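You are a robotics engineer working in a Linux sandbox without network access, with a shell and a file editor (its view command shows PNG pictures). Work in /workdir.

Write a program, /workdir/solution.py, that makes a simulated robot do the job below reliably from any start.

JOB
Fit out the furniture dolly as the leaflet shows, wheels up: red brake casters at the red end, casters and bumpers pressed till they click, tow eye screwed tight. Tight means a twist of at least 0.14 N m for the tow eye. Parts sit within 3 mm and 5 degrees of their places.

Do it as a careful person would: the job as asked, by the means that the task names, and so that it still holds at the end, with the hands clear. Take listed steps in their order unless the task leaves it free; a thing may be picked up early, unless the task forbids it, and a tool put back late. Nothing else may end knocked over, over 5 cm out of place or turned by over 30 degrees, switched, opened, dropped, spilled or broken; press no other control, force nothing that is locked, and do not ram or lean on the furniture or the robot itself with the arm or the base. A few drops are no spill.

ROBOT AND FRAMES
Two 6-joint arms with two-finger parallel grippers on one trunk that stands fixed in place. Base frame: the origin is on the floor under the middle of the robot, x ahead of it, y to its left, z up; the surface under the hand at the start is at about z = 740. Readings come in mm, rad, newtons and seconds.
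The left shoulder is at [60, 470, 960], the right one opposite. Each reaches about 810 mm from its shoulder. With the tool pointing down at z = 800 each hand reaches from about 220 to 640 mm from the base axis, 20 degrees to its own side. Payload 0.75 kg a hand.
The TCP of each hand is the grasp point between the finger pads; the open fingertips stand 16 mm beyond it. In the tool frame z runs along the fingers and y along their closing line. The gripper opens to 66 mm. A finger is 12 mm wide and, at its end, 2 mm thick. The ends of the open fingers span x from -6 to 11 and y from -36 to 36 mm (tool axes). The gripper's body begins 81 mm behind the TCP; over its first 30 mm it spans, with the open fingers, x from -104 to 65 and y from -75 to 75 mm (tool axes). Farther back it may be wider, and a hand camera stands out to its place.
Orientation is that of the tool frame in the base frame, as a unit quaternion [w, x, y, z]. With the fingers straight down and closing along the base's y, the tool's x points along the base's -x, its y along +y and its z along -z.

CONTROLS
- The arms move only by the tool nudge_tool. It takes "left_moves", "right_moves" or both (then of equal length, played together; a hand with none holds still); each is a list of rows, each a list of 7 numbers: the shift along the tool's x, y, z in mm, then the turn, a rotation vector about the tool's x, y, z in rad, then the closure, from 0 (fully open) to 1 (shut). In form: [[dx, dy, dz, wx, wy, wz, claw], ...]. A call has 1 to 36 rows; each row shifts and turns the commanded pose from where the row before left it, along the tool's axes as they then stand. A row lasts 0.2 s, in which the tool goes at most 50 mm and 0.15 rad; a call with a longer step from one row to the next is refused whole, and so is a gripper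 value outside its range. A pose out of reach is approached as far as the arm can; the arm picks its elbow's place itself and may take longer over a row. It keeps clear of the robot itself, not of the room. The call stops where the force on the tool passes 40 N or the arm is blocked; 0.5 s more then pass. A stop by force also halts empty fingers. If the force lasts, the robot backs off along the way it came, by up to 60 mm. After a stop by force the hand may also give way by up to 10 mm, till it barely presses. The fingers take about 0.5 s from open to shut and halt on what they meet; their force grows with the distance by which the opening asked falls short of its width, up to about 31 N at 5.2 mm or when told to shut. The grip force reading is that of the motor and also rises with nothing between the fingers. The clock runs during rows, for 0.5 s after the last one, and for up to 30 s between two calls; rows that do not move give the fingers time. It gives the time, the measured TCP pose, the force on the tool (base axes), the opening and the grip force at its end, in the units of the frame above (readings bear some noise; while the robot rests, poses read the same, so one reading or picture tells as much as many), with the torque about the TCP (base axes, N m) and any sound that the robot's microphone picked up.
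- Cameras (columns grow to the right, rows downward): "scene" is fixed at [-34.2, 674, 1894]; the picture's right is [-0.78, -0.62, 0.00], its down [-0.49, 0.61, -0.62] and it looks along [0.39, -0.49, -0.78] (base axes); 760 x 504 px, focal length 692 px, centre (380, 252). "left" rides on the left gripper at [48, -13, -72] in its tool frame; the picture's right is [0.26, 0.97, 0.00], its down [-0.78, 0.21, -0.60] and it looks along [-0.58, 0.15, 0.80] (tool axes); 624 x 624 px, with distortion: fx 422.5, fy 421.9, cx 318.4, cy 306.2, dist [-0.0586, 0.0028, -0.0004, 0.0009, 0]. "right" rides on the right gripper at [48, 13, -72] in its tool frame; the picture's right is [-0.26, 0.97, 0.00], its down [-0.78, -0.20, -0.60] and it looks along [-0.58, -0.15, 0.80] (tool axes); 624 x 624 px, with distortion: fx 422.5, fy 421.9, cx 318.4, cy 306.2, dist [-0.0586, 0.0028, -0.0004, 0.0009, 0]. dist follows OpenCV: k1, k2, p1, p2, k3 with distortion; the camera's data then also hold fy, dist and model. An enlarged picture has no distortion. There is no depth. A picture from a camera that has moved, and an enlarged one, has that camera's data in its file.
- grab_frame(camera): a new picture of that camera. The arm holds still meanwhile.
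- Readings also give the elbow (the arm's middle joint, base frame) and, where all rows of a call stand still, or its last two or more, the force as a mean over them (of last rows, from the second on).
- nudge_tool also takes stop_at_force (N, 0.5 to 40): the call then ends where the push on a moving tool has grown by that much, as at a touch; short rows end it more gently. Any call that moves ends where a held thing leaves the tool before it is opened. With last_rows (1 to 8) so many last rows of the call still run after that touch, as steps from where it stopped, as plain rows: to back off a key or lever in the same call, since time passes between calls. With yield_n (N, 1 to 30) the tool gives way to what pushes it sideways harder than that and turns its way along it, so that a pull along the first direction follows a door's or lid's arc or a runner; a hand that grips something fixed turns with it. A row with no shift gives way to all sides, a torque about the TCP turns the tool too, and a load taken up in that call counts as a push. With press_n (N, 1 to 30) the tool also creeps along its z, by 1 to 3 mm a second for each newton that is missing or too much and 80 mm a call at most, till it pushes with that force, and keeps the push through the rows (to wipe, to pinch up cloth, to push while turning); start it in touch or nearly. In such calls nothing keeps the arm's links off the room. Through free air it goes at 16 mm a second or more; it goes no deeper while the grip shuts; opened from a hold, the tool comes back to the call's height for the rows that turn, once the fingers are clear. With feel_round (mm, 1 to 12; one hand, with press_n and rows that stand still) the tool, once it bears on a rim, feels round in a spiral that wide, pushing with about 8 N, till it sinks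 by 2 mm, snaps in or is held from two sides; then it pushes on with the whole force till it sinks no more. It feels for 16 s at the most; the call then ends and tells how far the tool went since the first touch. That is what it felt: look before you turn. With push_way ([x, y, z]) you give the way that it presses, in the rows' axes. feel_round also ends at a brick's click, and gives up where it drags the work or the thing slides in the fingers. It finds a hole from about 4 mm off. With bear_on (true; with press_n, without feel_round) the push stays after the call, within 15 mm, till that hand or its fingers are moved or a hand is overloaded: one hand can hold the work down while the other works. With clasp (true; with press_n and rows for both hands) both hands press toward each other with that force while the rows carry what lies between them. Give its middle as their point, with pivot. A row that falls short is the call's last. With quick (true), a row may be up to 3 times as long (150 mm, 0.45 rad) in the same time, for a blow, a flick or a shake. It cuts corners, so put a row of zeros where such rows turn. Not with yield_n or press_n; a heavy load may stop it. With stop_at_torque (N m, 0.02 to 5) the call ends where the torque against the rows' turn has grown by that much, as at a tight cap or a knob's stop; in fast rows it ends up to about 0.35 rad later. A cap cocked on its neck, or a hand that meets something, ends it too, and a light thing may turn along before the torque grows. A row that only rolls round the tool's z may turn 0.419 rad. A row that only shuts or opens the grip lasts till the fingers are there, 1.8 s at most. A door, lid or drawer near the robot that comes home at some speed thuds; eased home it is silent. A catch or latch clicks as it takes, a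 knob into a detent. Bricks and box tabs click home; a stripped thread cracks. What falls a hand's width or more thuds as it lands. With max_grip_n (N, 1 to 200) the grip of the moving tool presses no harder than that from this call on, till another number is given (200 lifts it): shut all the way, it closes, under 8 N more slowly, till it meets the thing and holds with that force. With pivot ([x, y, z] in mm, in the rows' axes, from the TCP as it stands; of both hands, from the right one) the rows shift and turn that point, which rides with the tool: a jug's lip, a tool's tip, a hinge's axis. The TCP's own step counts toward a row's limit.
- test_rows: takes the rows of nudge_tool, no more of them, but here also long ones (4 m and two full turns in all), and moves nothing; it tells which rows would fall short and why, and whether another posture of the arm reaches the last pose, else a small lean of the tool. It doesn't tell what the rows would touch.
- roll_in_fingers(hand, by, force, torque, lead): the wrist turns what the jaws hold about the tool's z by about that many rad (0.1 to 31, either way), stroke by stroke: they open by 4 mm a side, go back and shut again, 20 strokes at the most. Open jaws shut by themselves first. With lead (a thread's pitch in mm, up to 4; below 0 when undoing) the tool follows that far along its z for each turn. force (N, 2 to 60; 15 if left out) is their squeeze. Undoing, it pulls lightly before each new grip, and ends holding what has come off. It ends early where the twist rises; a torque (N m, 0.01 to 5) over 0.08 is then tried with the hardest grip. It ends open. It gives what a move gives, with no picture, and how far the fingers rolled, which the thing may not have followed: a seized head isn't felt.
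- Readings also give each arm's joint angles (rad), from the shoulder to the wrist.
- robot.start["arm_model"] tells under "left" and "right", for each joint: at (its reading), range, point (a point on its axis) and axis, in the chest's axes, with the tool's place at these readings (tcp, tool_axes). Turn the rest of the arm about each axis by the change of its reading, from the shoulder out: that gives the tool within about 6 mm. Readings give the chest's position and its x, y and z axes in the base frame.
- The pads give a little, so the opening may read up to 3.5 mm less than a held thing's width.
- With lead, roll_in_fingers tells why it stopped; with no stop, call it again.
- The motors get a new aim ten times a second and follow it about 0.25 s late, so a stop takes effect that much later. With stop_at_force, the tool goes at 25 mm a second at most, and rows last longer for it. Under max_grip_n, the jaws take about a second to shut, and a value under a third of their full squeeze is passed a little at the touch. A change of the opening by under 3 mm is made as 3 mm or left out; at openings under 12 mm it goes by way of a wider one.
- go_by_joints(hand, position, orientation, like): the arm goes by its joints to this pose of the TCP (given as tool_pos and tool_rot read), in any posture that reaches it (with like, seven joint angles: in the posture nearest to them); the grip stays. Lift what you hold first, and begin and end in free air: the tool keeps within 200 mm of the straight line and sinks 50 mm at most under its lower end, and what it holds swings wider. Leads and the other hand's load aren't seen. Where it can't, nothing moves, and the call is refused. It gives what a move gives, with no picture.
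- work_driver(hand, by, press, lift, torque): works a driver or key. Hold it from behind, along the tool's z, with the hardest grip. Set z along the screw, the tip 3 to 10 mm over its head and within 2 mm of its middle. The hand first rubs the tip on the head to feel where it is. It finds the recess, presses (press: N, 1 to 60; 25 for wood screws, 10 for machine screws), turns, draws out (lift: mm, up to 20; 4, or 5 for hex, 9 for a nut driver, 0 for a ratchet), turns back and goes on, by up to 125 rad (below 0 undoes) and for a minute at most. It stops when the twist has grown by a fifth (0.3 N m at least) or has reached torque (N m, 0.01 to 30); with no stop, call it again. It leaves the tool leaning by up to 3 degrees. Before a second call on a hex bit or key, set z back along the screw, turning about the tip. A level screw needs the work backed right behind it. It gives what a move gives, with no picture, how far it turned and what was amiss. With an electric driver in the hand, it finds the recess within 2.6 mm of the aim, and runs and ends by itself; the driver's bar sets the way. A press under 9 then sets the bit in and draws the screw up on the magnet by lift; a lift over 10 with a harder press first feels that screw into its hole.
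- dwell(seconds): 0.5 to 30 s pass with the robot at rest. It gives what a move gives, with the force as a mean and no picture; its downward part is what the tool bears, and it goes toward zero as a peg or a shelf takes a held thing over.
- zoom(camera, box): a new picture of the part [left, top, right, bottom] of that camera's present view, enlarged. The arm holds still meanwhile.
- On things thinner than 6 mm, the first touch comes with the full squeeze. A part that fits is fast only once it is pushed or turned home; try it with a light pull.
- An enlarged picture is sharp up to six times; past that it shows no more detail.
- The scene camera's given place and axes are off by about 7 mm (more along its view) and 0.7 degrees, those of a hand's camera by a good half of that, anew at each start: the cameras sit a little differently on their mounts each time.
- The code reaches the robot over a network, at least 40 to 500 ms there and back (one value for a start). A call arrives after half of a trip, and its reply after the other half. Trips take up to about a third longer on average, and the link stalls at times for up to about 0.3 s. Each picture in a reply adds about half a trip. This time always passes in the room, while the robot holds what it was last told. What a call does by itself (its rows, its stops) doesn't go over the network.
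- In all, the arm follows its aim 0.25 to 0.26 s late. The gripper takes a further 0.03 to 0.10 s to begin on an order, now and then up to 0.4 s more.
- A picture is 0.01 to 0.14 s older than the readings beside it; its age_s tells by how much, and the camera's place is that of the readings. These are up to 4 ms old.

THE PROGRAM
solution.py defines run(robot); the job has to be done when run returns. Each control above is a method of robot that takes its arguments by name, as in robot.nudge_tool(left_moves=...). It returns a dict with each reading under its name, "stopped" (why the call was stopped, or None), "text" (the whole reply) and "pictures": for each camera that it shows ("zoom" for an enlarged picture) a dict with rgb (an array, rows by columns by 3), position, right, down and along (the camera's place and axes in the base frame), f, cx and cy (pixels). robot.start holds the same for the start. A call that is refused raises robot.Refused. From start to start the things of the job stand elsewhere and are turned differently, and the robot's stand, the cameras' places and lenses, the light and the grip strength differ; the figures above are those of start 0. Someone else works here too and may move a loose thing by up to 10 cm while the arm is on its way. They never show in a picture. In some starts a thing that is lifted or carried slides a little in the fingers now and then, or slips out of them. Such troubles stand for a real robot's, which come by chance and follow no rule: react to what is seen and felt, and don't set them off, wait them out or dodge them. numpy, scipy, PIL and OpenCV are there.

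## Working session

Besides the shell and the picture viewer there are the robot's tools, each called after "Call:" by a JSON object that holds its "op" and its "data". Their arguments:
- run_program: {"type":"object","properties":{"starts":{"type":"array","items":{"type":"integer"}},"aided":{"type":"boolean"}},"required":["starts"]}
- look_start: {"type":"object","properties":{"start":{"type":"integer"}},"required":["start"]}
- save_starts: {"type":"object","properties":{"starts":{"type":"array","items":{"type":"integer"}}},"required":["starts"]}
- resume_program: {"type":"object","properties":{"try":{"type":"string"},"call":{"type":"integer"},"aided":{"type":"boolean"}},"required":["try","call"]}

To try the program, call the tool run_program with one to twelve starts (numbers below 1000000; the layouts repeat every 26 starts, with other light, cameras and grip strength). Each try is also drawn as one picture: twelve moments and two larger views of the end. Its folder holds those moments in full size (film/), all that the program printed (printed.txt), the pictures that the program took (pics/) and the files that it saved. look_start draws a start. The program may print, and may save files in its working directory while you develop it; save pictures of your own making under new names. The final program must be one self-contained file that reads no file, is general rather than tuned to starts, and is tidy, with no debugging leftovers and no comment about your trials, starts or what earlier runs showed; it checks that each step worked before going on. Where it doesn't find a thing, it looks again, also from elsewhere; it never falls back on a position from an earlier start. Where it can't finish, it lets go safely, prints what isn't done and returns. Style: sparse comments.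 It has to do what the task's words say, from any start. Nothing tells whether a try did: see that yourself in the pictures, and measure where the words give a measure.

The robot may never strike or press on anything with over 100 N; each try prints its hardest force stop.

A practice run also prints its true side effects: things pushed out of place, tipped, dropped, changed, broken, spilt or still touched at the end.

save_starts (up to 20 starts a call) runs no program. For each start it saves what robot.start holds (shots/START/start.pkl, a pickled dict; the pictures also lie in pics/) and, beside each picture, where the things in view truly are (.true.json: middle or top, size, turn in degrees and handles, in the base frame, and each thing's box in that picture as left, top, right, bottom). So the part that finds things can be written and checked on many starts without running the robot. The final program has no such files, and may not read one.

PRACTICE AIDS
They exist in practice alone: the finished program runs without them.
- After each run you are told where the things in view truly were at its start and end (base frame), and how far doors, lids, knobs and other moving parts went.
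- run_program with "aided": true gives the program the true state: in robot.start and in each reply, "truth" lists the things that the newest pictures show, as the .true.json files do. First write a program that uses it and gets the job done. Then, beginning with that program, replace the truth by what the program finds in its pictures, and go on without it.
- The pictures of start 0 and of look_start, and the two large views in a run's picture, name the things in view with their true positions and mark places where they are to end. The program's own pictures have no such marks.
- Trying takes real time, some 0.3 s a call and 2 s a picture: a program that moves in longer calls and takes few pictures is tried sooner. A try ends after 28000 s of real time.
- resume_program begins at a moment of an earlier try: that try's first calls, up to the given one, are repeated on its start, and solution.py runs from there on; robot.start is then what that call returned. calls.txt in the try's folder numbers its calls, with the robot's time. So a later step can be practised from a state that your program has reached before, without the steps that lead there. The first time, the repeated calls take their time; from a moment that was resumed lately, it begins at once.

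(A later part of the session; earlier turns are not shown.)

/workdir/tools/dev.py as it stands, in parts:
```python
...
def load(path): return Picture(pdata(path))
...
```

```bash
cd /workdir; cat src/f_search.py; cat tools/rp.py tools/t2.py; ls shots
```

```text
# ---------------------------------------------------------------- finding things in a picture

def resting(kind, down):
    """The pose in which a thing rests on a level with this direction of its own pointing down."""
    R = swing(unit(down), -EZ) if unit(down)[2] < 0.999 else turn(EX * math.pi)
    corners = np.concatenate([solid.corners for solid in SHAPES[kind]]) @ R.T
    return Pose(-EZ * corners[:, 2].min(), R)


class Looks:
    """How a kind of thing is sought: the colour and size of its telling patch, and the ways it may rest."""

    def __init__(self, kind, paint, patch, size, period, step, downs):
        self.paint, self.patch, self.size = PAINT_INDEX[paint], vec(*patch), size
        self.stances = [resting(kind, down) for down in downs]
        self.period, self.step = period * DEG, step * DEG
        self.corners = np.concatenate([solid.corners for solid in SHAPES[kind]])

    def yaws(self, stance):
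        period = self.period if abs(stance.R[2, 2]) > 0.99 else 2 * math.pi
        return np.arange(0, period - 1e-6, self.step)


CASTERS = ("brake caster", "plain caster")
CASTER_DOWNS = [-EZ, (0, 1, 0.045), (0, -1, 0.045)]
LOOKS = {"frame": Looks("frame", "wood", (0, 0, RAIL_TOP), 260, 360, 6, [-EZ]),
         "bushing block": Looks("bushing block", "block", (0, 0, BLOCK_TOP), 110, 360, 10, [-EZ]),
         "caster block": Looks("caster block", "block", (0, 0, BLOCK_TOP), 110, 180, 10, [-EZ]),
         "tray": Looks("tray", "tray", (0, 0, 28), 100, 180, 15, [-EZ]),
         "brake caster": Looks("brake caster", "red", AXLE, 36, 360, 20, CASTER_DOWNS),
         "plain caster": Looks("plain caster", "steel", (9, 0, 30), 40, 360, 15, CASTER_DOWNS),
         "bumper": Looks("bumper", "black", (0, 0, 13), 40, 180, 15, [-EZ, EZ, EX, EY]),
         "bushing": Looks("bushing", "white", (0, 0, 5), 22, 20, 20, [-EZ, (1, 0, -0.2), EZ]),
         "eye": Looks("eye", "steel", (0, 0, 15), 30, 180, 15, [(0, 1, 0.17)])}
TONE_SPREAD = np.array([{"table": (0.2, 0.03, 0.03), "red": (0.25, 0.17, 0.05), "yellow": (0.15, 0.07, 0.13),
                         "hole": (0.45, 0.1, 0.12), "bore": (0.55, 0.04, 0.04), "void": (0.5, 0.07, 0.05),
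                         "steel": (0.6, 0.08, 0.07), "brass": (0.3, 0.1, 0.1), "hub": (0.3, 0.04, 0.035),
                         "grey": (0.17, 0.022, 0.022), "tray": (0.3, 0.025, 0.025)}.get(name, (0.19, 0.04, 0.04)) for name in PAINT])


def look_alikes(kind, pose):
    """A pose, and the other in which the thing has much the same outline."""
    if kind in CASTERS and tilt_of(pose.R) > 60 * DEG:
        return [pose, pose @ Pose().turned(turn(unit(AXLE - 10 * EZ) * math.pi), AXLE)]
    flips = {"bushing block": [Pose(R=turn(EZ * math.pi))], "bumper": [Pose(EZ * 25.8, turn(EY * math.pi))]}
    return [pose] + [pose @ flip for flip in flips.get(kind, ())]


def tones(rgb):
    light = rgb.mean(-1, keepdims=True) + 10
    return np.concatenate([np.log(light / 150), -np.diff(rgb, axis=-1) / light], -1)


def pixel_grid(low, high, step):
    return np.stack(np.meshgrid(np.arange(low[0], high[0], step), np.arange(low[1], high[1], step)), -1)


def gleam(picture, pose, play):
    """Shift the eye by up to `play` mm to where the picture shows its lights and darks best; gives the match and the pose."""
    def detail(image):
        return np.clip(cv2.GaussianBlur(image, (0, 0), 0.7) - cv2.GaussianBlur(image, (0, 0), 3), -0.25, 0.25).astype(np.float32)

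    centre = pose @ LOOKS["eye"].patch
    scale = picture.f[0] / max(norm(centre - picture.pose.p), 60)
    outline, step = picture.project(pose @ LOOKS["eye"].corners), max(scale, 0.8)
    low, high, reach = outline.min(0) - 3 * step, outline.max(0) + 4 * step, math.ceil(play * scale / step)
    wide = pixel_grid(low - reach * step, high + reach * step, step)
    rays = unit(picture.rays(wide[reach:-reach, reach:-reach])) @ picture.pose.R.T
    depth, _, normal = cast([(SHAPES["eye"], pose)], picture.pose.p, rays.reshape(-1, 3))
    body = np.isfinite(depth).reshape(rays.shape[:2])
    model = body * np.interp(rebound(rays, normal.reshape(rays.shape)), (-0.2, 0.8), (-0.4, 0.4))
    seen = detail(np.log(picture.colours(wide, 0.7 if step < 2 else 1.2)[..., 2] + 30)) * picture.shows(wide)
    near = ndimage.binary_dilation(body, iterations=2).astype(np.float32)
    match = cv2.matchTemplate(seen, detail(model) * near, cv2.TM_CCORR)
    match /= np.sqrt(np.abs(cv2.matchTemplate(seen * seen + 4e-4, near, cv2.TM_CCORR)) * np.sum(detail(model) ** 2 * near) + 1e-6)
    shift = (np.array(np.unravel_index(match.argmax(), match.shape)[::-1]) - reach) * step
    return match.max(), pose.moved(picture.on_level(picture.project(centre) + shift, centre[2]) - centre)


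def find_eye(picture, guesses, play, others, cov=None):
    """The best fit of the eye near any of the guessed poses, by its gleam and its edges."""
    match, pose = max((gleam(picture, guess, play) for guess in guesses), key=lambda find: find[0])
    fit = refine(picture, SHAPES["eye"], pose, spread((1.2, 1.2, 1), 2, 5) if cov is None else cov, others, reaches=(5, 4, 3, 2.5))
    return Fit(fit.pose, fit.information, match + fit.score / 3, fit.count / max(fit.score, 0.1))


class Evidence:
    """A picture set against the things already known; what they leave unexplained speaks for a new one."""
    STEP = 2

    def __init__(self, picture, known, even=True):
        self.picture, self.known = picture, known
        self.pixels = pixel_grid((0, 0), picture.size, self.STEP)
        rays = unit(picture.rays(self.pixels)) @ picture.pose.R.T
        depth, paint, normal = (a.reshape(rays.shape[:2] + a.shape[1:]) for a in cast(known, picture.pose.p, rays.reshape(-1, 3)))
        self.usable = picture.shows(self.pixels, 1) & (rays[..., 2] < -0.1)
        self.bare = np.isinf(depth) & self.usable
        self.depth = ndimage.maximum_filter(depth, 3)
        rgb, ground = picture.colours(self.pixels), picture.on_level(self.pixels, TABLE)
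        plain = self.bare & (np.ptp(rgb, axis=2) < 0.15 * rgb.mean(2)) & (rgb.mean(2) > 70)
        plain &= (np.abs(ground[..., 0] - 480) < 170) & (np.abs(ground[..., 1]) < 400)
        self.light = np.median(rgb[plain], 0) / 140 if plain.sum() > 500 else np.ones(3)
        self.tones = tones(rgb / self.light)
        if even:
            table = self.bare & (np.abs(self.tones[..., 1:]).max(2) < 0.07) & (np.abs(self.tones[..., 0] + 0.15) < 0.45)
            weight, level = (ndimage.gaussian_filter(a.astype(np.float32), 18) for a in (table, table * self.tones[..., 0]))
            self.tones[..., 0] -= level / (weight + 0.05)
        self.unexplained = np.minimum(self.misfit(paint, normal), 5.5)
        for shift in ((2, 0), (-2, 0), (0, 2), (0, -2)):
            near = self.misfit(np.roll(paint, shift, (0, 1)), np.roll(normal, shift, (0, 1)))
            self.unexplained = np.minimum(self.unexplained, near + 1)

    def misfit(self, paint, normal, at=np.s_[:]):
        """Negative log likelihood of the picture's tones for a paint; shade is likelier than glare."""
        width = TONE_SPREAD[paint]
        miss = (self.tones[at] - tones(np.minimum(shaded(paint, normal), 250 / self.light))) / width
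        miss[..., 0] *= np.where((miss[..., 0] > 0) & (paint == PAINT_INDEX["table"]), 1.7, 1)
        return np.sum(miss * miss, -1) / 2 + np.where(paint == PAINT_INDEX["steel"], 2.0, 0.5 * (paint != PAINT_INDEX["table"]))

    def gain(self, paint, normal, at=np.s_[:]):
        return np.clip((self.unexplained[at] - np.minimum(self.misfit(paint, normal, at), 6.2)) / 3, -1, 1) * self.usable[at]

    def explain(self, kind, pose):
        self.usable &= ~outline_mask(self.picture, [(SHAPES[kind], pose)], 1)[::self.STEP, ::self.STEP]

    def seeds(self, looks, inside, count):
        """Pixels where a patch of the telling colour is, within the area asked for."""
        points = self.picture.on_level(self.pixels, TABLE + 25)
        allowed = inside(points) & self.usable
        if not allowed.any():
            return []
        scale = self.picture.f[0] / np.median(np.linalg.norm(points[allowed] - self.picture.pose.p, axis=1))
        size = max(3, int(looks.size * scale / self.STEP))
        gain = np.maximum(self.gain(looks.paint, EZ), 0)
        if looks.paint in SHINY:           # steel takes any tone: all that stands out from the bare table may be it
            gain = np.clip(self.unexplained / 4 - 0.25, 0, 1) * self.usable * (0.35 + 0.65 * ndimage.binary_erosion(self.bare, iterations=3))
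        patch = ndimage.gaussian_filter(gain, size / 3.5) * allowed
        familiar, usable = (ndimage.uniform_filter(a.astype(np.float32), size + int(110 * scale / self.STEP))
                            for a in ((self.unexplained < 4) & self.usable, self.usable))
        patch *= np.clip(familiar / (usable + 0.01) * 3 - 0.5, 0, 1) if looks.size < 200 else 1
        peaks = np.flatnonzero((patch == ndimage.maximum_filter(patch, size)) & (patch > 0.12))
        return self.pixels.reshape(-1, 2)[peaks[np.argsort(-patch.flat[peaks])][:count]]

    def match(self, kind, pose, play):
        """Shift a thing by up to `play` mm to where its colours explain the most; gives the merit and the pose."""
        picture, looks = self.picture, LOOKS[kind]
        outline = picture.project(pose @ looks.corners)
        low, high = outline.min(0), outline.max(0)
        step = max(math.sqrt(np.prod(high - low)) / (36 if kind == "frame" else 20), 1)
        pixels = pixel_grid(low - 2 * step, high + 2.5 * step, step)
        depth, paint, normal = cast([(SHAPES[kind], pose)], picture.pose.p, unit(picture.rays(pixels.reshape(-1, 2))) @ picture.pose.R.T)
        body = np.isfinite(depth).reshape(pixels.shape[:2])
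        rim = (ndimage.binary_dilation(body, iterations=2) & ~body).ravel()
        body, pixels = body.ravel(), pixels.reshape(-1, 2)
        anchor = pose @ looks.patch
        scale = picture.f[0] / norm(anchor - picture.pose.p)
        if body.sum() < 20:
            return -1.0, pose

        def cells(chosen, shifts):
            at = np.rint((pixels[chosen] + shifts[:, None]) / self.STEP).astype(int)
            return np.clip(at[..., 1], 0, self.bare.shape[0] - 1), np.clip(at[..., 0], 0, self.bare.shape[1] - 1)

        shift = np.zeros(2)
        for reach in (play * scale, play * scale / 3.5):
            shifts = shift + pixel_grid((-3, -3), (4, 4), 1).reshape(-1, 2) * reach / 3
            at = cells(body, shifts)
            merit = (self.gain(paint[body], normal[body], at) * (self.depth[at] > depth[body] - 8)).sum(1)
            merit -= np.maximum(self.gain(looks.paint, EZ, cells(rim, shifts)), 0).sum(1)
            shift = shifts[merit.argmax()]
        area = (step / scale) ** 2
        return merit.max() * area, pose.moved(picture.on_level(picture.project(anchor) + shift, anchor[2]) - anchor)

    def trace(self, kind, pose, play):
        """The same by a thing's edges, for a grey one whose place is known."""
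        picture, anchor = self.picture, pose @ LOOKS[kind].patch
        sight = anchor - picture.pose.p
        for score, R in slide(picture, SHAPES[kind], pose, play * picture.f[0] / norm(sight), self.known, points=70):
            return score, pose.moved(picture.on_level(picture.project(picture.pose.p + R @ sight), anchor[2]) - anchor)
        return -1.0, pose

    def best_of(self, kind, guesses, play):
        """The pose among the guesses that both colours and edges bear out best."""
        if kind == "eye":
            fits = [find_eye(self.picture, guesses, play, self.known)]
        else:
            place = self.trace if kind == "plain caster" and play < 10 else self.match
            ranked, fits = sorted((place(kind, guess, play) for guess in guesses), key=lambda match: -match[0]), []
            for k, (merit, pose) in enumerate(ranked):
                alike = sum(np.allclose(pose.R[2], other.R[2], atol=0.1) for _, other in ranked[:k])
                if merit > max(0.75 * ranked[0][0], 0) and alike < 2 + (k < 3):
                    fits.append(refine(self.picture, SHAPES[kind], pose, spread((8, 8, 1.5), 1, 10), self.known))
        for fit in fits:
            fit.merit = self.match(kind, fit.pose, 1.5)[0]
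            fit.rank = math.sqrt(max(fit.merit, 0)) * fit.score ** 2
        return max(fits, key=lambda fit: fit.rank, default=Fit(guesses[0]))

    def search(self, kind, inside, count, holes=(), level=lambda point: TABLE):
        """Fits of a kind of thing: upright in the given holes, and resting wherever its colour shows."""
        picture, looks = self.picture, LOOKS[kind]
        fits = [self.best_of(kind, [Pose(hole, turn(EZ * yaw)) for yaw in looks.yaws(Pose())], 5)
                for hole in holes if picture.shows(picture.project(hole), 12)]
        for seed in self.seeds(looks, inside, count):
            for support in {TABLE, float(level(picture.on_level(seed, TABLE + RAIL_TOP + 12)))}:
                guesses = []
                for stance in looks.stances[kind in CASTERS and support > TABLE:]:
                    spot = picture.on_level(seed, support + (stance @ looks.patch)[2])
                    guesses += [Pose(spot, turn(EZ * yaw) @ stance.R) @ Pose(-looks.patch) for yaw in looks.yaws(stance)]
                fit = self.best_of(kind, guesses, 0.25 * looks.size + 15)
                fits += [fit] * bool(abs(level(fit.pose.p) - support) < 20)
        return [fit for fit in fits if fit.rank > 0 and inside(fit.pose.p)]
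exec(open('/workdir/tools/log.py').read())
import functools
getlog=functools.lru_cache(None)(readlog)
def job_at(run,n):
    f=max(f for f in glob.glob(f'/workdir/runs/{run}/state*.pkl') if int(f[-8:-4])<=n)
    u=type('U',(pickle.Unpickler,),{'persistent_load':lambda s,k:None if k in('robot','none') else globals()[k.strip('_')]})
    job=u(open(f,'rb')).load()
    for h,arm in job.arms.items(): arm.errors=job.body.state[Body.SLOTS[h]]
    return job
@functools.lru_cache(None)
def picfiles(run):
    L=getlog(run); files=sorted((f for f in glob.glob(f'/workdir/runs/{run}/pics/*.png') if not os.path.basename(f).startswith('000')),key=lambda f:int(os.path.basename(f).split('_')[0]))
    return dict(zip([n for n,(c,k,d) in enumerate(L) if c in('grab_frame','zoom')],files))
def pic_at(job,run,n):
    L=getlog(run); last=next(d for c,k,d in L[n::-1] if 'left_tool_pos' in d)
    for a in job.arms.values(): a.read(last)
    return job.body.develop(L[n][1]['camera'],pdata(picfiles(run)[n]))
def truth_at(run,n,name=''):
    return [t for t in getlog(run)[n][2].get('truth',[]) if name in t['name']]
exec(open('/workdir/tools/fake.py').read())
_b=Looker.take_in; ACC=[]
def take_in(self,pool,views,bar):
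    n=len(self.world.things); _b(self,pool,views,bar)
Fake.search=lambda self,kinds,views,pool: self.world.missing() and print('   SEARCH',self.world.missing(),sorted([(round(float(self.belief(f,views)[0]),2),f.kind,np.round(self.error(f.kind,f.fit.pose)).tolist()) for f in pool],reverse=True)[:3])
_bel=Looker.belief; B={}
def belief(self,find,views):
    r=_bel(self,find,views); B[find]=(r[0],self.error(find.kind,r[1])); return r
Fake.belief=belief
for s in map(int,sys.argv[1:]):
    j=Fake(f'019_start{s}'); t0=time.process_time(); B.clear(); j.survey()
    tr=[(round(float(b),2),f.kind) for f,(b,e) in B.items() if any(norm(t.middle-f.middle)<10 and t.kind==f.kind for t in j.world.things) and e[0]<9 and f.kind!='tray' and abs(e[1])<12 and abs(e[2])<12]
    fa=[(round(float(b),2),f.kind,np.round(e).astype(int).tolist()) for f,(b,e) in B.items() if not(e[0]<9 and abs(e[1])<12 and abs(e[2])<12) and f.kind!='tray']
    print(s,'cpu %.0f'%(time.process_time()-t0),j.report(),'\n    lowest true',sorted(tr)[:2],'highest false',sorted(fa)[-2:],flush=True)
    w=j.world; pickle.dump(([(t.kind,t.pose.p,t.pose.R) for t in w.things],w.front,w.left,w.clear,w.beyond,j.body.state.copy()),open(f'/tmp/world{s}.pkl','wb'))
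0
1
10
11
12
2
3
4
5
6
7
8
9
```

```bash
cd /workdir; python3 - <<'E'
import json,glob,numpy as np,pickle
for s in sorted(int(x.split('/')[-1]) for x in glob.glob('shots/*')):
    f=glob.glob(f'shots/{s}/pics/*scene*.true.json')
    T=json.load(open(f[0]))
    T=T if isinstance(T,list) else T.get('things',T)
    st=pickle.load(open(f'shots/{s}/start.pkl','rb'))
    sh=np.array(st['arm_model']['left']['point'][1])+st['chest position']
    o=[]
    for t in T:
        if t['name'] in('tow eye','dolly frame','bushing block'):
            c=np.array(t['centre']); o.append('%s %s yaw%s tilt%s d=%.0f'%(t['name'][:6],c.astype(int).tolist(),t.get('turn'),t.get('tilt',0),np.hypot(*(c-sh)[:2])))
    print(s,sh.astype(int),' | '.join(o))
E
grep -n "eye" runs/018_start31/trace.txt | head -40
```

```text
0 [ 59 469 959] dolly  [535, 15, 760] yawNone tilt0 d=658 | tow ey [579, 283, 789] yawNone tilt0 d=552 | bushin [524, 282, 757] yawNone tilt0 d=501
1 [ 60 470 960] dolly  [481, 1, 760] yawNone tilt0 d=630 | tow ey [541, 286, 789] yawNone tilt0 d=515 | bushin [486, 287, 757] yawNone tilt0 d=464
2 [ 60 470 960] dolly  [422, 86, 760] yawNone tilt0 d=528 | tow ey [545, 284, 789] yawNone tilt0 d=519
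3 [ 60 470 960] dolly  [550, 127, 760] yawNone tilt0 d=598 | tow ey [599, 375, 789] yawNone tilt0 d=547 | bushin [545, 380, 757] yawNone tilt0 d=493
4 [ 59 470 960] dolly  [555, 27, 760] yawNone tilt0 d=664 | tow ey [550, 279, 789] yawNone tilt0 d=526 | bushin [496, 284, 757] yawNone tilt0 d=474
5 [ 60 470 960] dolly  [510, -75, 760] yawNone tilt0 d=707 | tow ey [636, 162, 789] yawNone tilt0 d=653 | bushin [581, 169, 757] yawNone tilt0 d=602
6 [ 60 469 960] dolly  [505, 60, 760] yawNone tilt0 d=605 | tow ey [595, 384, 789] yawNone tilt0 d=542 | bushin [540, 385, 757] yawNone tilt0 d=487
7 [ 59 470 960] dolly  [530, 39, 760] yawNone tilt0 d=638 | tow ey [558, 317, 789] yawNone tilt0 d=521 | bushin [503, 319, 757] yawNone tilt0 d=468
8 [ 59 469 959] dolly  [456, 91, 760] yawNone tilt0 d=548 | tow ey [554, 329, 789] yawNone tilt0 d=514 | bushin [499, 331, 757] yawNone tilt0 d=461
9 [ 59 469 960] dolly  [542, 29, 760] yawNone tilt0 d=653 | tow ey [602, 331, 789] yawNone tilt0 d=560
10 [ 60 469 959] dolly  [534, -16, 760] yawNone tilt0 d=679 | tow ey [586, 239, 789] yawNone tilt0 d=574 | bushin [532, 249, 757] yawNone tilt0 d=521
11 [ 60 469 960] dolly  [440, 101, 760] yawNone tilt0 d=529 | tow ey [541, 408, 789] yawNone tilt0 d=485
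12 [ 60 469 960] dolly  [458, 9, 760] yawNone tilt0 d=609 | tow ey [526, 272, 789] yawNone tilt0 d=506 | bushin [472, 263, 757] yawNone tilt0 d=461
33:  18   51     eye(637,162,34|84/1)
117:  67  158  === fill eye cpu 39
119:  67  158  cheapest seat[0, -82] = (inf eye(637,162,34|84/1))
122:  67  158   cheapest seat[0, -82] = (inf eye(637,162,34|84/1))
124:  67  158   cheapest seat[0, -82] = (inf eye(637,162,34|84/1))
126:  67  158   cheapest seat[0, -82] = (inf eye(637,162,34|84/1))
128:  67  158   cheapest seat[0, -82] = (inf eye(637,162,34|84/1))
130:  67  158   cheapest seat[0, -82] = (inf eye(637,162,34|84/1))
132:  67  158   cheapest seat[0, -82] = (inf eye(637,162,34|84/1))
134:  67  158   cheapest seat[0, -82] = (inf eye(637,162,34|84/1))
136:  67  158   cheapest seat[0, -82] = (inf eye(637,162,34|84/1))
138:  67  158   cheapest seat[0, -82] = (inf eye(637,162,34|84/1))
140:  67  158   cheapest seat[0, -82] = (inf eye(637,162,34|84/1))
142:  67  158  take eye(637,162,34|84/1) True
147:  69  169   . eye 0.86/151 moved [0.1 1.6 0.4] 1deg true[-1, -1, -1]/0
148:  69  169   . eye 0.89/169 moved [-0.1  0.1  0.4] 1deg true[-1, -1, -1]/0
150:  69  169  !! Trouble take the eye cannot be reached
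152:  71  172  === fill eye cpu 44
154:  71  172  cheapest seat[0, -82] = (inf eye(637,163,36|83/1))
157:  71  172   cheapest seat[0, -82] = (inf eye(637,163,36|83/1))
159:  71  172   cheapest seat[0, -82] = (inf eye(637,163,36|83/1))
161:  71  172   cheapest seat[0, -82] = (inf eye(637,163,36|83/1))
163:  71  172   cheapest seat[0, -82] = (inf eye(637,163,36|83/1))
165:  71  172   cheapest seat[0, -82] = (inf eye(637,163,36|83/1))
167:  71  172   cheapest seat[0, -82] = (inf eye(637,163,36|83/1))
169:  71  172   cheapest seat[0, -82] = (inf eye(637,163,36|83/1))
171:  71  172   cheapest seat[0, -82] = (inf eye(637,163,36|83/1))
173:  71  172   cheapest seat[0, -82] = (inf eye(637,163,36|83/1))
175:  71  172   cheapest seat[0, -82] = (inf eye(637,163,36|83/1))
177:  71  172  take eye(637,163,36|83/1) True
182:  73  177   . eye 0.87/161 moved [0.  0.1 0.4] 0deg true[-1, -1, -2]/0
183:  73  177   . eye 0.86/164 moved [-0.  -0.   0.3] 0deg true[-1, -1, -2]/0
185:  73  177  !! Trouble take the eye cannot be reached
187:  75  180  === fill eye cpu 48
189:  75  180  cheapest seat[0, -82] = (inf eye(637,163,36|83/0))
192:  75  180   cheapest seat[0, -82] = (inf eye(637,163,36|83/0))
194:  75  180   cheapest seat[0, -82] = (inf eye(637,163,36|83/0))
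196:  75  180   cheapest seat[0, -82] = (inf eye(637,163,36|83/0))
198:  75  180   cheapest seat[0, -82] = (inf eye(637,163,36|83/0))
200:  75  180   cheapest seat[0, -82] = (inf eye(637,163,36|83/0))
```

```bash
cd /workdir; grep -c "take " runs/01[3-8]*/trace.txt | tr '\n' ' '; echo; grep -n -E "left the tool|slipped|HEARD.*thud|Slid|!!" runs/01[3-8]*/trace.txt | grep -v "cannot be reached" | cut -c1-190 | head -70
```

```text
runs/013_start1/trace.txt:27 runs/013_start12/trace.txt:25 runs/014_start1/trace.txt:17 runs/014_start12/trace.txt:5 runs/014_start3/trace.txt:5 runs/014_start9/trace.txt:18 runs/015_start1/trace.txt:11 runs/015_start12/trace.txt:4 runs/015_start2/trace.txt:21 runs/015_start3/trace.txt:34 runs/015_start7/trace.txt:20 runs/015_start9/trace.txt:22 runs/017_start0/trace.txt:9 runs/017_start12/trace.txt:107 runs/017_start3/trace.txt:9 runs/017_start4/trace.txt:21 runs/017_start6/trace.txt:20 runs/017_start9/trace.txt:11 runs/018_start26/trace.txt:9 runs/018_start29/trace.txt:18 runs/018_start30/trace.txt:19 runs/018_start31/trace.txt:22 runs/018_start32/trace.txt:22 runs/018_start34/trace.txt:17 
runs/013_start1/trace.txt:41:  24   88  !! Trouble take the bumper is not between the fingers
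runs/013_start1/trace.txt:225: 240  370   !! Slid enter 
runs/013_start1/trace.txt:356: 369  578  !! Trouble take the eye is not where it was
runs/013_start1/trace.txt:429: 403  675  !! Trouble take the eye is not where it was
runs/013_start1/trace.txt:502: 438  772  !! Trouble take the eye is not where it was
runs/013_start1/trace.txt:582: 494  917  !! Trouble take the eye is not where it was
runs/013_start1/trace.txt:626: 525 1002  !! Trouble take the eye is not where it was
runs/013_start1/trace.txt:705: 581 1153  !! Trouble take the eye is not where it was
runs/013_start12/trace.txt:341: 462  698   !! Trouble enter the bumper does not go into its hole
runs/013_start12/trace.txt:407: 526  819  !! Slid screw_in 
runs/013_start12/trace.txt:425: 545  847   !! Slid stand_in 
runs/013_start12/trace.txt:448: 567  884  !! Trouble take the eye is not between the fingers
runs/013_start12/trace.txt:459: 574  903  !! Trouble take the eye is not between the fingers
runs/013_start12/trace.txt:504: 615  985  !! Trouble take the eye is not where it was
runs/013_start12/trace.txt:641: 658 1116  !! Trouble take the eye is not where it was
runs/013_start12/trace.txt:719: 706 1249  !! Trouble take the eye is not where it was
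runs/014_start1/trace.txt:163: 130  269  !! Trouble take the eye is not between the fingers
runs/014_start1/trace.txt:176: 138  289  !! Trouble take the eye is not between the fingers
runs/014_start1/trace.txt:185: 142  298  !! Trouble take the eye is not where it was
runs/014_start1/trace.txt:293: 262  548  !! Trouble take the eye is not where it was
runs/014_start1/trace.txt:391: 378  788  !! Trouble take the eye is not where it was
runs/014_start1/trace.txt:449: 439  916  !! Trouble take the eye is not where it was
runs/014_start1/trace.txt:523: 496 1042  !! Trouble take the eye is not where it was
runs/014_start12/trace.txt:123: 129  229   !! Trouble enter the bumper does not go into its hole
runs/014_start12/trace.txt:128: 135  242      HEARD thud
runs/014_start12/trace.txt:129: 136  243      HEARD thud
runs/014_start12/trace.txt:179: 181  338  !! Trouble take the bumper is not where it was
runs/014_start3/trace.txt:191: 216  493       STOPPED stopped in row 2 (left hand): the held thing left the tool; the commanded pose is now the 
runs/014_start3/trace.txt:206: 229  519  !! Trouble take the eye is not where it was
runs/014_start9/trace.txt:262: 290  585       STOPPED stopped in row 2 (left hand): the held thing left the tool; the commanded pose is now the 
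runs/014_start9/trace.txt:278: 320  636  !! Trouble take the eye is not where it was
runs/014_start9/trace.txt:324: 382  775  !! Trouble take the eye is not where it was
runs/014_start9/trace.txt:419: 496 1029  !! Trouble take the eye is not where it was
runs/014_start9/trace.txt:466: 552 1152  !! Trouble take the eye is not where it was
runs/014_start9/trace.txt:555: 667 1432  !! Trouble take the eye is not where it was
runs/014_start9/trace.txt:599: 721 1550  !! Trouble take the eye is not where it was
runs/014_start9/trace.txt:642: 775 1667  !! Trouble take the eye is not where it was
runs/015_start1/trace.txt:176: 146  283     STOPPED stopped in row 8 (left hand): the held thing left the tool; the commanded pose is now the 
runs/015_start12/trace.txt:188: 136  313     HEARD thud
runs/015_start12/trace.txt:189: 136  313     STOPPED stopped in row 3 (left hand): the held thing left the tool; the commanded pose is now the 
runs/015_start12/trace.txt:190: 136  313  !! Trouble screw_in stopped in row 3 (left hand): the held thing left the tool; the commanded pose i
runs/015_start2/trace.txt:135:  78  211  !! Trouble take the bumper was not gripped well
runs/015_start2/trace.txt:689: 510  978  !! Trouble take the brake caster is not between the fingers
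runs/015_start2/trace.txt:853: 624 1180  !! Trouble take the brake caster is not between the fingers
runs/015_start3/trace.txt:350: 314  664     !! Trouble approach stopped in row 5 (right hand): the force on the tool passed its limit at 40 N (t
runs/015_start3/trace.txt:499: 462  885    !! Trouble enter the bushing does not go into its hole
runs/015_start3/trace.txt:523: 480  922  !! Trouble take the bushing is not where it was
runs/015_start3/trace.txt:553: 499  965     !! Lost approach the place for a part is not where it was
runs/015_start3/trace.txt:685: 631 1156    !! Trouble enter the bushing does not go into its hole
runs/015_start3/trace.txt:746: 687 1253    !! Trouble enter stopped in row 2 (right hand): the force on the tool passed its limit at 40 N (t
runs/015_start3/trace.txt:778: 721 1303    !! Trouble enter the bushing has slipped
runs/015_start3/trace.txt:856: 794 1430  !! Trouble take the bushing is not where it was
runs/015_start3/trace.txt:876: 816 1475  !! Trouble take the bushing was not gripped well
runs/015_start3/trace.txt:919: 840 1534  !! Trouble take the bushing is not where it was
runs/015_start3/trace.txt:1086: 960 1745  !! Trouble take the bushing was not gripped well
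runs/015_start7/trace.txt:337: 323  649  !! Trouble take the bushing is not where it was
runs/015_start7/trace.txt:400: 371  718  !! Trouble take the bushing is not where it was
runs/015_start7/trace.txt:686: 607 1106  !! Trouble hand_over the brake caster is not seen in the other hand
runs/015_start9/trace.txt:214: 184  343   !! Trouble tighten the eye does not come tight
runs/017_start12/trace.txt:526: 454 1064  !! Trouble take the bushing is not between the fingers
runs/017_start3/trace.txt:212: 217  679  !! Slid screw_in 
runs/017_start3/trace.txt:231: 231  706  !! Trouble take the eye is not where it was
runs/017_start3/trace.txt:420: 421 1095  !! Trouble approach stopped in row 5 (right hand): the arm was blocked; the commanded pose is now th
runs/017_start3/trace.txt:432: 425 1100       !! Lost approach the place for a part is not where it was
runs/017_start3/trace.txt:433: 425 1100   !! Trouble lay_down the bushing cannot be put down
runs/017_start3/trace.txt:469: 451 1149  !! Trouble approach stopped in row 5 (left hand): the arm was blocked; the commanded pose is now the
runs/017_start4/trace.txt:76:  56  160   !! Trouble take the bumper is not between the fingers
runs/017_start6/trace.txt:77:  42  124   !! Trouble take the bushing is not between the fingers
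runs/017_start6/trace.txt:238: 181  385  !! Trouble take the eye is not where it was
runs/018_start26/trace.txt:99:  67  182  !! Trouble take the bumper is not where it was
```

```bash
cd /workdir; cat src/b_model.py
```

```text
# ---------------------------------------------------------------- shapes

PAINT = {"table": (140, 140, 140), "wood": (206, 167, 121), "red": (185, 73, 71), "hole": (39, 26, 15),
         "white": (238, 236, 232), "black": (58, 58, 61), "void": (14, 14, 14), "yellow": (229, 193, 67),
         "grey": (115, 117, 122), "hub": (68, 67, 69), "block": (146, 114, 91), "screw": (195, 196, 199),
         "steel": (140, 133, 127), "brass": (180, 150, 70), "bore": (103, 99, 94), "finger": (26, 26, 28),
         "tray": (93, 95, 100)}
PAINT_INDEX = {name: i for i, name in enumerate(PAINT)}
COLOURS = np.array(list(PAINT.values()), float)
DARK = [PAINT_INDEX[name] for name in ("hole", "black", "void", "finger", "hub")]
SHINY = [PAINT_INDEX[name] for name in ("steel", "brass")]


def rebound(rays, normal):
    """How steeply rays rise once a mirror has turned them."""
    return rays[..., 2] - 2 * np.sum(rays * normal, -1) * normal[..., 2]


def shaded(paint, normal):
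    return COLOURS[paint] * (0.6 + 0.4 * np.clip(normal[..., 2:], 0, 1))


class Solid:
    """A convex body of one colour."""

    def __init__(self, points, paint, used=True):
        points = np.asarray(points, float)
        hull = ConvexHull(points)
        self.paint, self.used = PAINT_INDEX[paint], used
        self.corners = points[hull.vertices]
        self.planes = hull.equations[np.unique(hull.equations.round(5), axis=0, return_index=True)[1]]
        self.centre = (points.min(0) + points.max(0)) / 2
        self.radius = np.linalg.norm(points - self.centre, axis=1).max() + 0.1
        face, corner = np.nonzero(hull.neighbors > np.arange(len(hull.neighbors))[:, None])
        sides = np.stack([hull.equations[face], hull.equations[hull.neighbors[face, corner]]], 1)
        ends = np.stack([points[hull.simplices[face, (corner + k) % 3]] for k in (1, 2)], 1)
        bend = np.sum(sides[:, 0, :3] * sides[:, 1, :3], 1)
        real = bend < 0.99995
        self.sides, self.ends, self.sharp = sides[real], ends[real], bend[real] < 0.5

    def outline(self, eye):
        front = self.sides[..., :3] @ eye + self.sides[..., 3] > 0
        return self.ends[(front[:, 0] != front[:, 1]) | (front[:, 0] & self.sharp)]

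    def hit(self, eye, rays):
        """Distance along each unit ray, infinite for a miss, and the normal met."""
        slope = rays @ self.planes[:, :3].T
        slope[np.abs(slope) < 1e-9] = 1e-9
        at = -(self.planes[:, :3] @ eye + self.planes[:, 3]) / slope
        entry = np.where(slope < 0, at, -np.inf)
        first = entry.max(1)
        met = (first < np.where(slope > 0, at, np.inf).min(1)) & (first > 0)
        return np.where(met, first, np.inf), self.planes[entry.argmax(1), :3]

    def distance(self, points):
        """Roughly how far outside the points lie."""
        return (points @ self.planes[:, :3].T + self.planes[:, 3]).max(-1)


def box(xs, ys, zs, paint, used=True):
    return Solid(list(itertools.product(xs, ys, zs)), paint, used)


def lathe(profile, paint, at=(0, 0, 0), axis=EZ, sides=32, used=True):
    angles = np.arange(sides) * 2 * math.pi / sides
    grow = 2 / (1 + math.cos(math.pi / sides))
    points = [(r * grow * math.cos(a), r * grow * math.sin(a), z) for r, z in profile for a in angles]
    return Solid(Pose(at, swing(EZ, axis)) @ points, paint, used)


def disc(radius, paint, at, axis=EZ, thick=0.06, used=True):
    return lathe([(radius, 0), (radius, thick)], paint, at, axis, 24, used)


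def cast(scene, eye, rays):
    """What the rays meet first among (solids, pose) pairs: distance, paint and normal."""
    reach, paint = np.full(len(rays), np.inf), np.zeros(len(rays), int)
    normal = np.tile(EZ, (len(rays), 1))
    for solids, pose in scene:
        local_eye, local_rays = pose.inv() @ eye, rays @ pose.R
        offsets = np.array([solid.centre for solid in solids]) - local_eye
        near = (offsets @ local_rays.T) ** 2 > (np.sum(offsets ** 2, 1) - [solid.radius ** 2 for solid in solids])[:, None]
        for k in np.flatnonzero(near.any(1)):
            tried = np.flatnonzero(near[k])
            distance, met = solids[k].hit(local_eye, local_rays[tried])
            nearer = distance < reach[tried]
            won = tried[nearer]
            reach[won], paint[won], normal[won] = distance[nearer], solids[k].paint, met[nearer] @ pose.R.T
    return reach, paint, normal


# ---------------------------------------------------------------- fitting a shape to a picture

class Edges:
    """Points on the visible edges of a shape, with the change of colour expected across each."""

    def __init__(self, picture, solids, pose, others=(), spacing=5.0, backdrop="table", margin=0):
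        to_camera = picture.pose.inv() @ pose
        ends = np.concatenate([s.outline(to_camera.inv().p) for s in solids if s.used])
        length = np.linalg.norm(ends[:, 1] - ends[:, 0], axis=1)
        which = np.repeat(np.arange(len(ends)), np.ceil(length / 0.5).astype(int))
        share = (np.arange(len(which)) - np.searchsorted(which, which) + 0.5) / np.bincount(which)[which]
        way = unit(ends[which, 1] - ends[which, 0])
        points = ends[which, 0] + way * (share * length[which])[:, None]
        seen = to_camera @ points
        pixels = picture.pixels(seen)
        along = picture.pixels(to_camera @ (points + 0.5 * way)) - pixels
        run = np.cumsum(np.minimum(np.linalg.norm(along, axis=1), spacing))
        keep = (np.diff(np.floor(run / spacing), prepend=0) > 0) & (seen[:, 2] > 15)
        keep &= np.all(np.abs(seen[:, :2]) < 1.2 * seen[:, 2:], 1)
        keep &= np.all((pixels > -margin) & (pixels < picture.size + margin), 1)
        points, seen, pixels = points[keep], seen[keep], pixels[keep]
        across = unit(along[keep])[:, ::-1] * (1, -1)

        rays = [unit(seen)] + [unit(picture.rays(pixels + side * 1.3 * across)) for side in (1, -1)]
        rays = np.array(rays) @ picture.pose.R.T
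        reach, paint, normal = cast([(solids, pose), *others], picture.pose.p, rays.reshape(-1, 3))
        reach, paint, normal = reach.reshape(3, -1), paint.reshape(3, -1)[1:], normal.reshape(3, -1, 3)[1:]
        beyond = np.isinf(reach[1:])
        paint[beyond] = PAINT_INDEX[backdrop or "table"]
        colour, shiny, dark = shaded(paint, normal), np.isin(paint, SHINY), np.isin(paint, DARK).any(0)
        # Steel that faces down or sideways mirrors what lies behind it, a little darker.
        mirrors = shiny & (rebound(rays[1:], normal) < -0.3)
        colour = np.where((mirrors & ~dark)[..., None], 0.75 * colour[::-1], colour)
        hue = unit(colour[0]) - unit(colour[1])
        by_hue = (np.linalg.norm(hue, axis=1) > 0.1) & ~dark
        step = colour[0] - colour[1]
        probe = np.where(by_hue[:, None], unit(hue), np.sign(step.sum(1, keepdims=True) + 1e-6) * unit(np.ones(3)))
        contrast = np.sum(probe * step, 1) / (colour.mean((0, 2)) + 15)
        loose = (shiny & ~mirrors).any(0) & ~by_hue & ~dark
        loose |= (paint == PAINT_INDEX["white"]).any(0) & ~by_hue & (contrast < 0.2)
        if backdrop is None:
            loose |= beyond.any(0) & ~dark
        loose &= paint[0] != paint[1]
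        keep = (reach[0] > np.linalg.norm(seen, axis=1) - 0.4) & (loose | (contrast > 0.1)) & ~shiny.all(0)
        if not np.isin(PAINT_INDEX["finger"], [s.paint for s in solids]):
            keep &= (paint != PAINT_INDEX["finger"]).all(0)
        self.points, self.pixels, self.across = points[keep], pixels[keep], across[keep]
        self.probe, self.loose = probe[keep], loose[keep]
        self.contrast = np.where(loose, 0.4, np.clip(contrast, 0.15, 1.0))[keep]
        self.weight = np.where(loose, 0.4, np.where(paint[0] == paint[1], 0.4, 1.0))[keep]

    def response(self, picture, pixels, sigma, pick=slice(None)):
        """How well the picture shows each edge at these pixels (edges by places by 2); 1 is as expected."""
        reach = self.across[pick, None] * (0.6 + 0.9 * sigma)
        ahead, behind = picture.colours(pixels + reach, sigma), picture.colours(pixels - reach, sigma)
        change = ahead - behind
        value = np.where(self.loose[pick, None], np.linalg.norm(change, axis=2), np.sum(change * self.probe[pick, None], 2))
        light = ndimage.uniform_filter1d((ahead + behind).mean(2) / 2, 5, axis=1, mode="nearest") + 15
        return value / light / (0.6 * self.contrast[pick, None]) * picture.shows(pixels)


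def spread(shift, tilt, spin=None, axes=None):
    """Covariance of a pose's error: a shift in mm and a turn in degrees."""
    angles = np.broadcast_to(tilt, 3) if spin is None else (tilt, tilt, spin)
    cov = np.diag(np.r_[np.broadcast_to(shift, 3), np.array(angles) * DEG] ** 2)
    both = np.kron(np.eye(2), np.eye(3) if axes is None else axes)
    return both @ cov @ both.T


def skew(v):
    return np.cross(np.eye(3), v)


def about(cov, lever):
    """The same covariance told at a point that lies `lever` from the first."""
    move = np.eye(6)
    move[:3, 3:] = -skew(lever)
    return move @ cov @ move.T


def gap(pose, base):
    return np.r_[pose.p - base.p, rotvec(pose.R @ base.R.T)]


def stepped(pose, delta):
    return Pose(pose.p + delta[:3], turn(delta[3:]) @ pose.R)


class Fit:
    def __init__(self, pose, information=None, score=0.0, count=0):
        self.pose, self.score, self.count = pose, score, count
        self.merit = self.rank = 0.0
        self.information = np.zeros((6, 6)) if information is None else information


def pixel_slopes(picture, edges, pose):
    arms = edges.points @ pose.R.T
    moves = [np.tile(e, (len(arms), 1)) for e in np.eye(3)] + [np.cross(e, arms) for e in np.eye(3)]
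    here = picture.project(arms + pose.p)
    steps = [0.05] * 3 + [0.0005] * 3
    return here, np.stack([np.sum((picture.project(arms + pose.p + m * s) - here) * edges.across, 1) / s
                           for m, s in zip(moves, steps)], 1)


def slide(picture, solids, pose, radius, others=(), backdrop="table", best=1, points=260):
    """Turns of the line of sight, up to `radius` pixels, that lay the shape best on the picture."""
    edges = Edges(picture, solids, pose, others, 4.0, backdrop, margin=radius / 2)
    if len(edges.points) < 8:
        return []
    pick = slice(None, None, max(1, len(edges.points) // points))
    pitch = 2.0 if radius <= 24 else 3.0 if radius <= 70 else 4.0
    steps = np.arange(-math.ceil(radius / pitch), math.ceil(radius / pitch) + 1) * pitch
    shifts = np.stack(np.meshgrid(steps, steps), -1).reshape(-1, 2)
    value = np.clip(edges.response(picture, edges.pixels[pick, None] + shifts, pitch * 0.8, pick), -0.3, 0.8)
    score = (edges.weight[pick] @ value / edges.weight[pick].sum()).reshape(len(steps), -1)
    peaks = np.flatnonzero(score == ndimage.maximum_filter(score, 5))
    middle, found = edges.pixels.mean(0), []
    for i in peaks[np.argsort(-score.flat[peaks])][:best]:
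        sight = unit(picture.rays(np.array([middle, middle + shifts[i]]))) @ picture.pose.R.T
        found.append((score.flat[i], swing(*sight)))
    return found


def refine(picture, solids, pose, cov, others=(), backdrop="table", prior=None, reaches=(9, 6, 4, 3, 2.5)):
    """Least squares on the edges' offsets, held to the prior pose by its covariance."""
    prior, stiffness = prior or pose, np.linalg.inv(cov)
    fit, edges = Fit(pose), None
    for level, reach in enumerate(reaches):
        if level % 2 == 0:
            edges = Edges(picture, solids, pose, others, 4.0, backdrop)
            if len(edges.points) < 8:
                return Fit(pose)
        here, slopes = pixel_slopes(picture, edges, pose)
        offsets = np.linspace(-reach, reach, 2 * int(2 * reach) + 1)
        value = edges.response(picture, here[:, None] + offsets[:, None] * edges.across[:, None], 1.2 if reach > 4 else 0.7)
        peak = (value[:, 1:-1] >= value[:, :-2]) & (value[:, 1:-1] > value[:, 2:])
        merit = peak * np.minimum(value[:, 1:-1], 0.8 + 0.2 * value[:, 1:-1]) * np.exp(-0.7 * (offsets[1:-1] / reach) ** 2)
        at, rows = merit.argmax(1) + 1, np.arange(len(here))
        left, top, right = value[rows, at - 1], value[rows, at], value[rows, at + 1]
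        offset = offsets[at] + (offsets[1] - offsets[0]) * 0.5 * np.clip((right - left) / (2 * top - left - right + 1e-9), -1, 1)
        strength = np.clip((top - 0.15) / 0.4, 0, 1) * (merit.max(1) > 0) * edges.weight
        delta, lag = np.zeros(6), gap(pose, prior)
        for scale in (0.6 * reach, 0.4 * reach, 0.3 * reach, 0.3 * reach):
            weight = strength / (1 + ((offset - slopes @ delta) / scale) ** 2) ** 2
            information = slopes.T @ (slopes * weight[:, None]) / 1.5 ** 2
            delta = np.linalg.solve(information + stiffness, slopes.T @ (weight * offset) / 1.5 ** 2 - stiffness @ lag)
        pose = stepped(pose, delta)
        good = strength * (np.abs(offset - slopes @ delta) < 1.5)
        in_view = edges.weight * picture.shows(here)
        fit = Fit(pose, information, good.sum() / max(in_view.sum(), 8), good.sum())
    return fit


def locate(picture, solids, guesses, cov, radius, others=(), backdrop="table", tries=2):
    """The best fit of a shape near any of the guessed poses."""
    starts = [(score, guess, R) for guess in guesses
              for score, R in slide(picture, solids, guess, radius, others, backdrop, tries)]
    starts.sort(key=lambda start: -start[0])
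    fits = [Fit(guesses[0])]
    for score, guess, R in starts[:tries]:
        if score > 0.6 * starts[0][0]:
            moved = Pose(guess.turned(R, picture.pose.p).p, guess.R)
            eased = cov + spread(norm(moved.p - guess.p) / 2, 0)
            fits.append(refine(picture, solids, moved, eased, others, backdrop, guess))
    return max(fits, key=lambda fit: fit.score * min(fit.count, 40))
```

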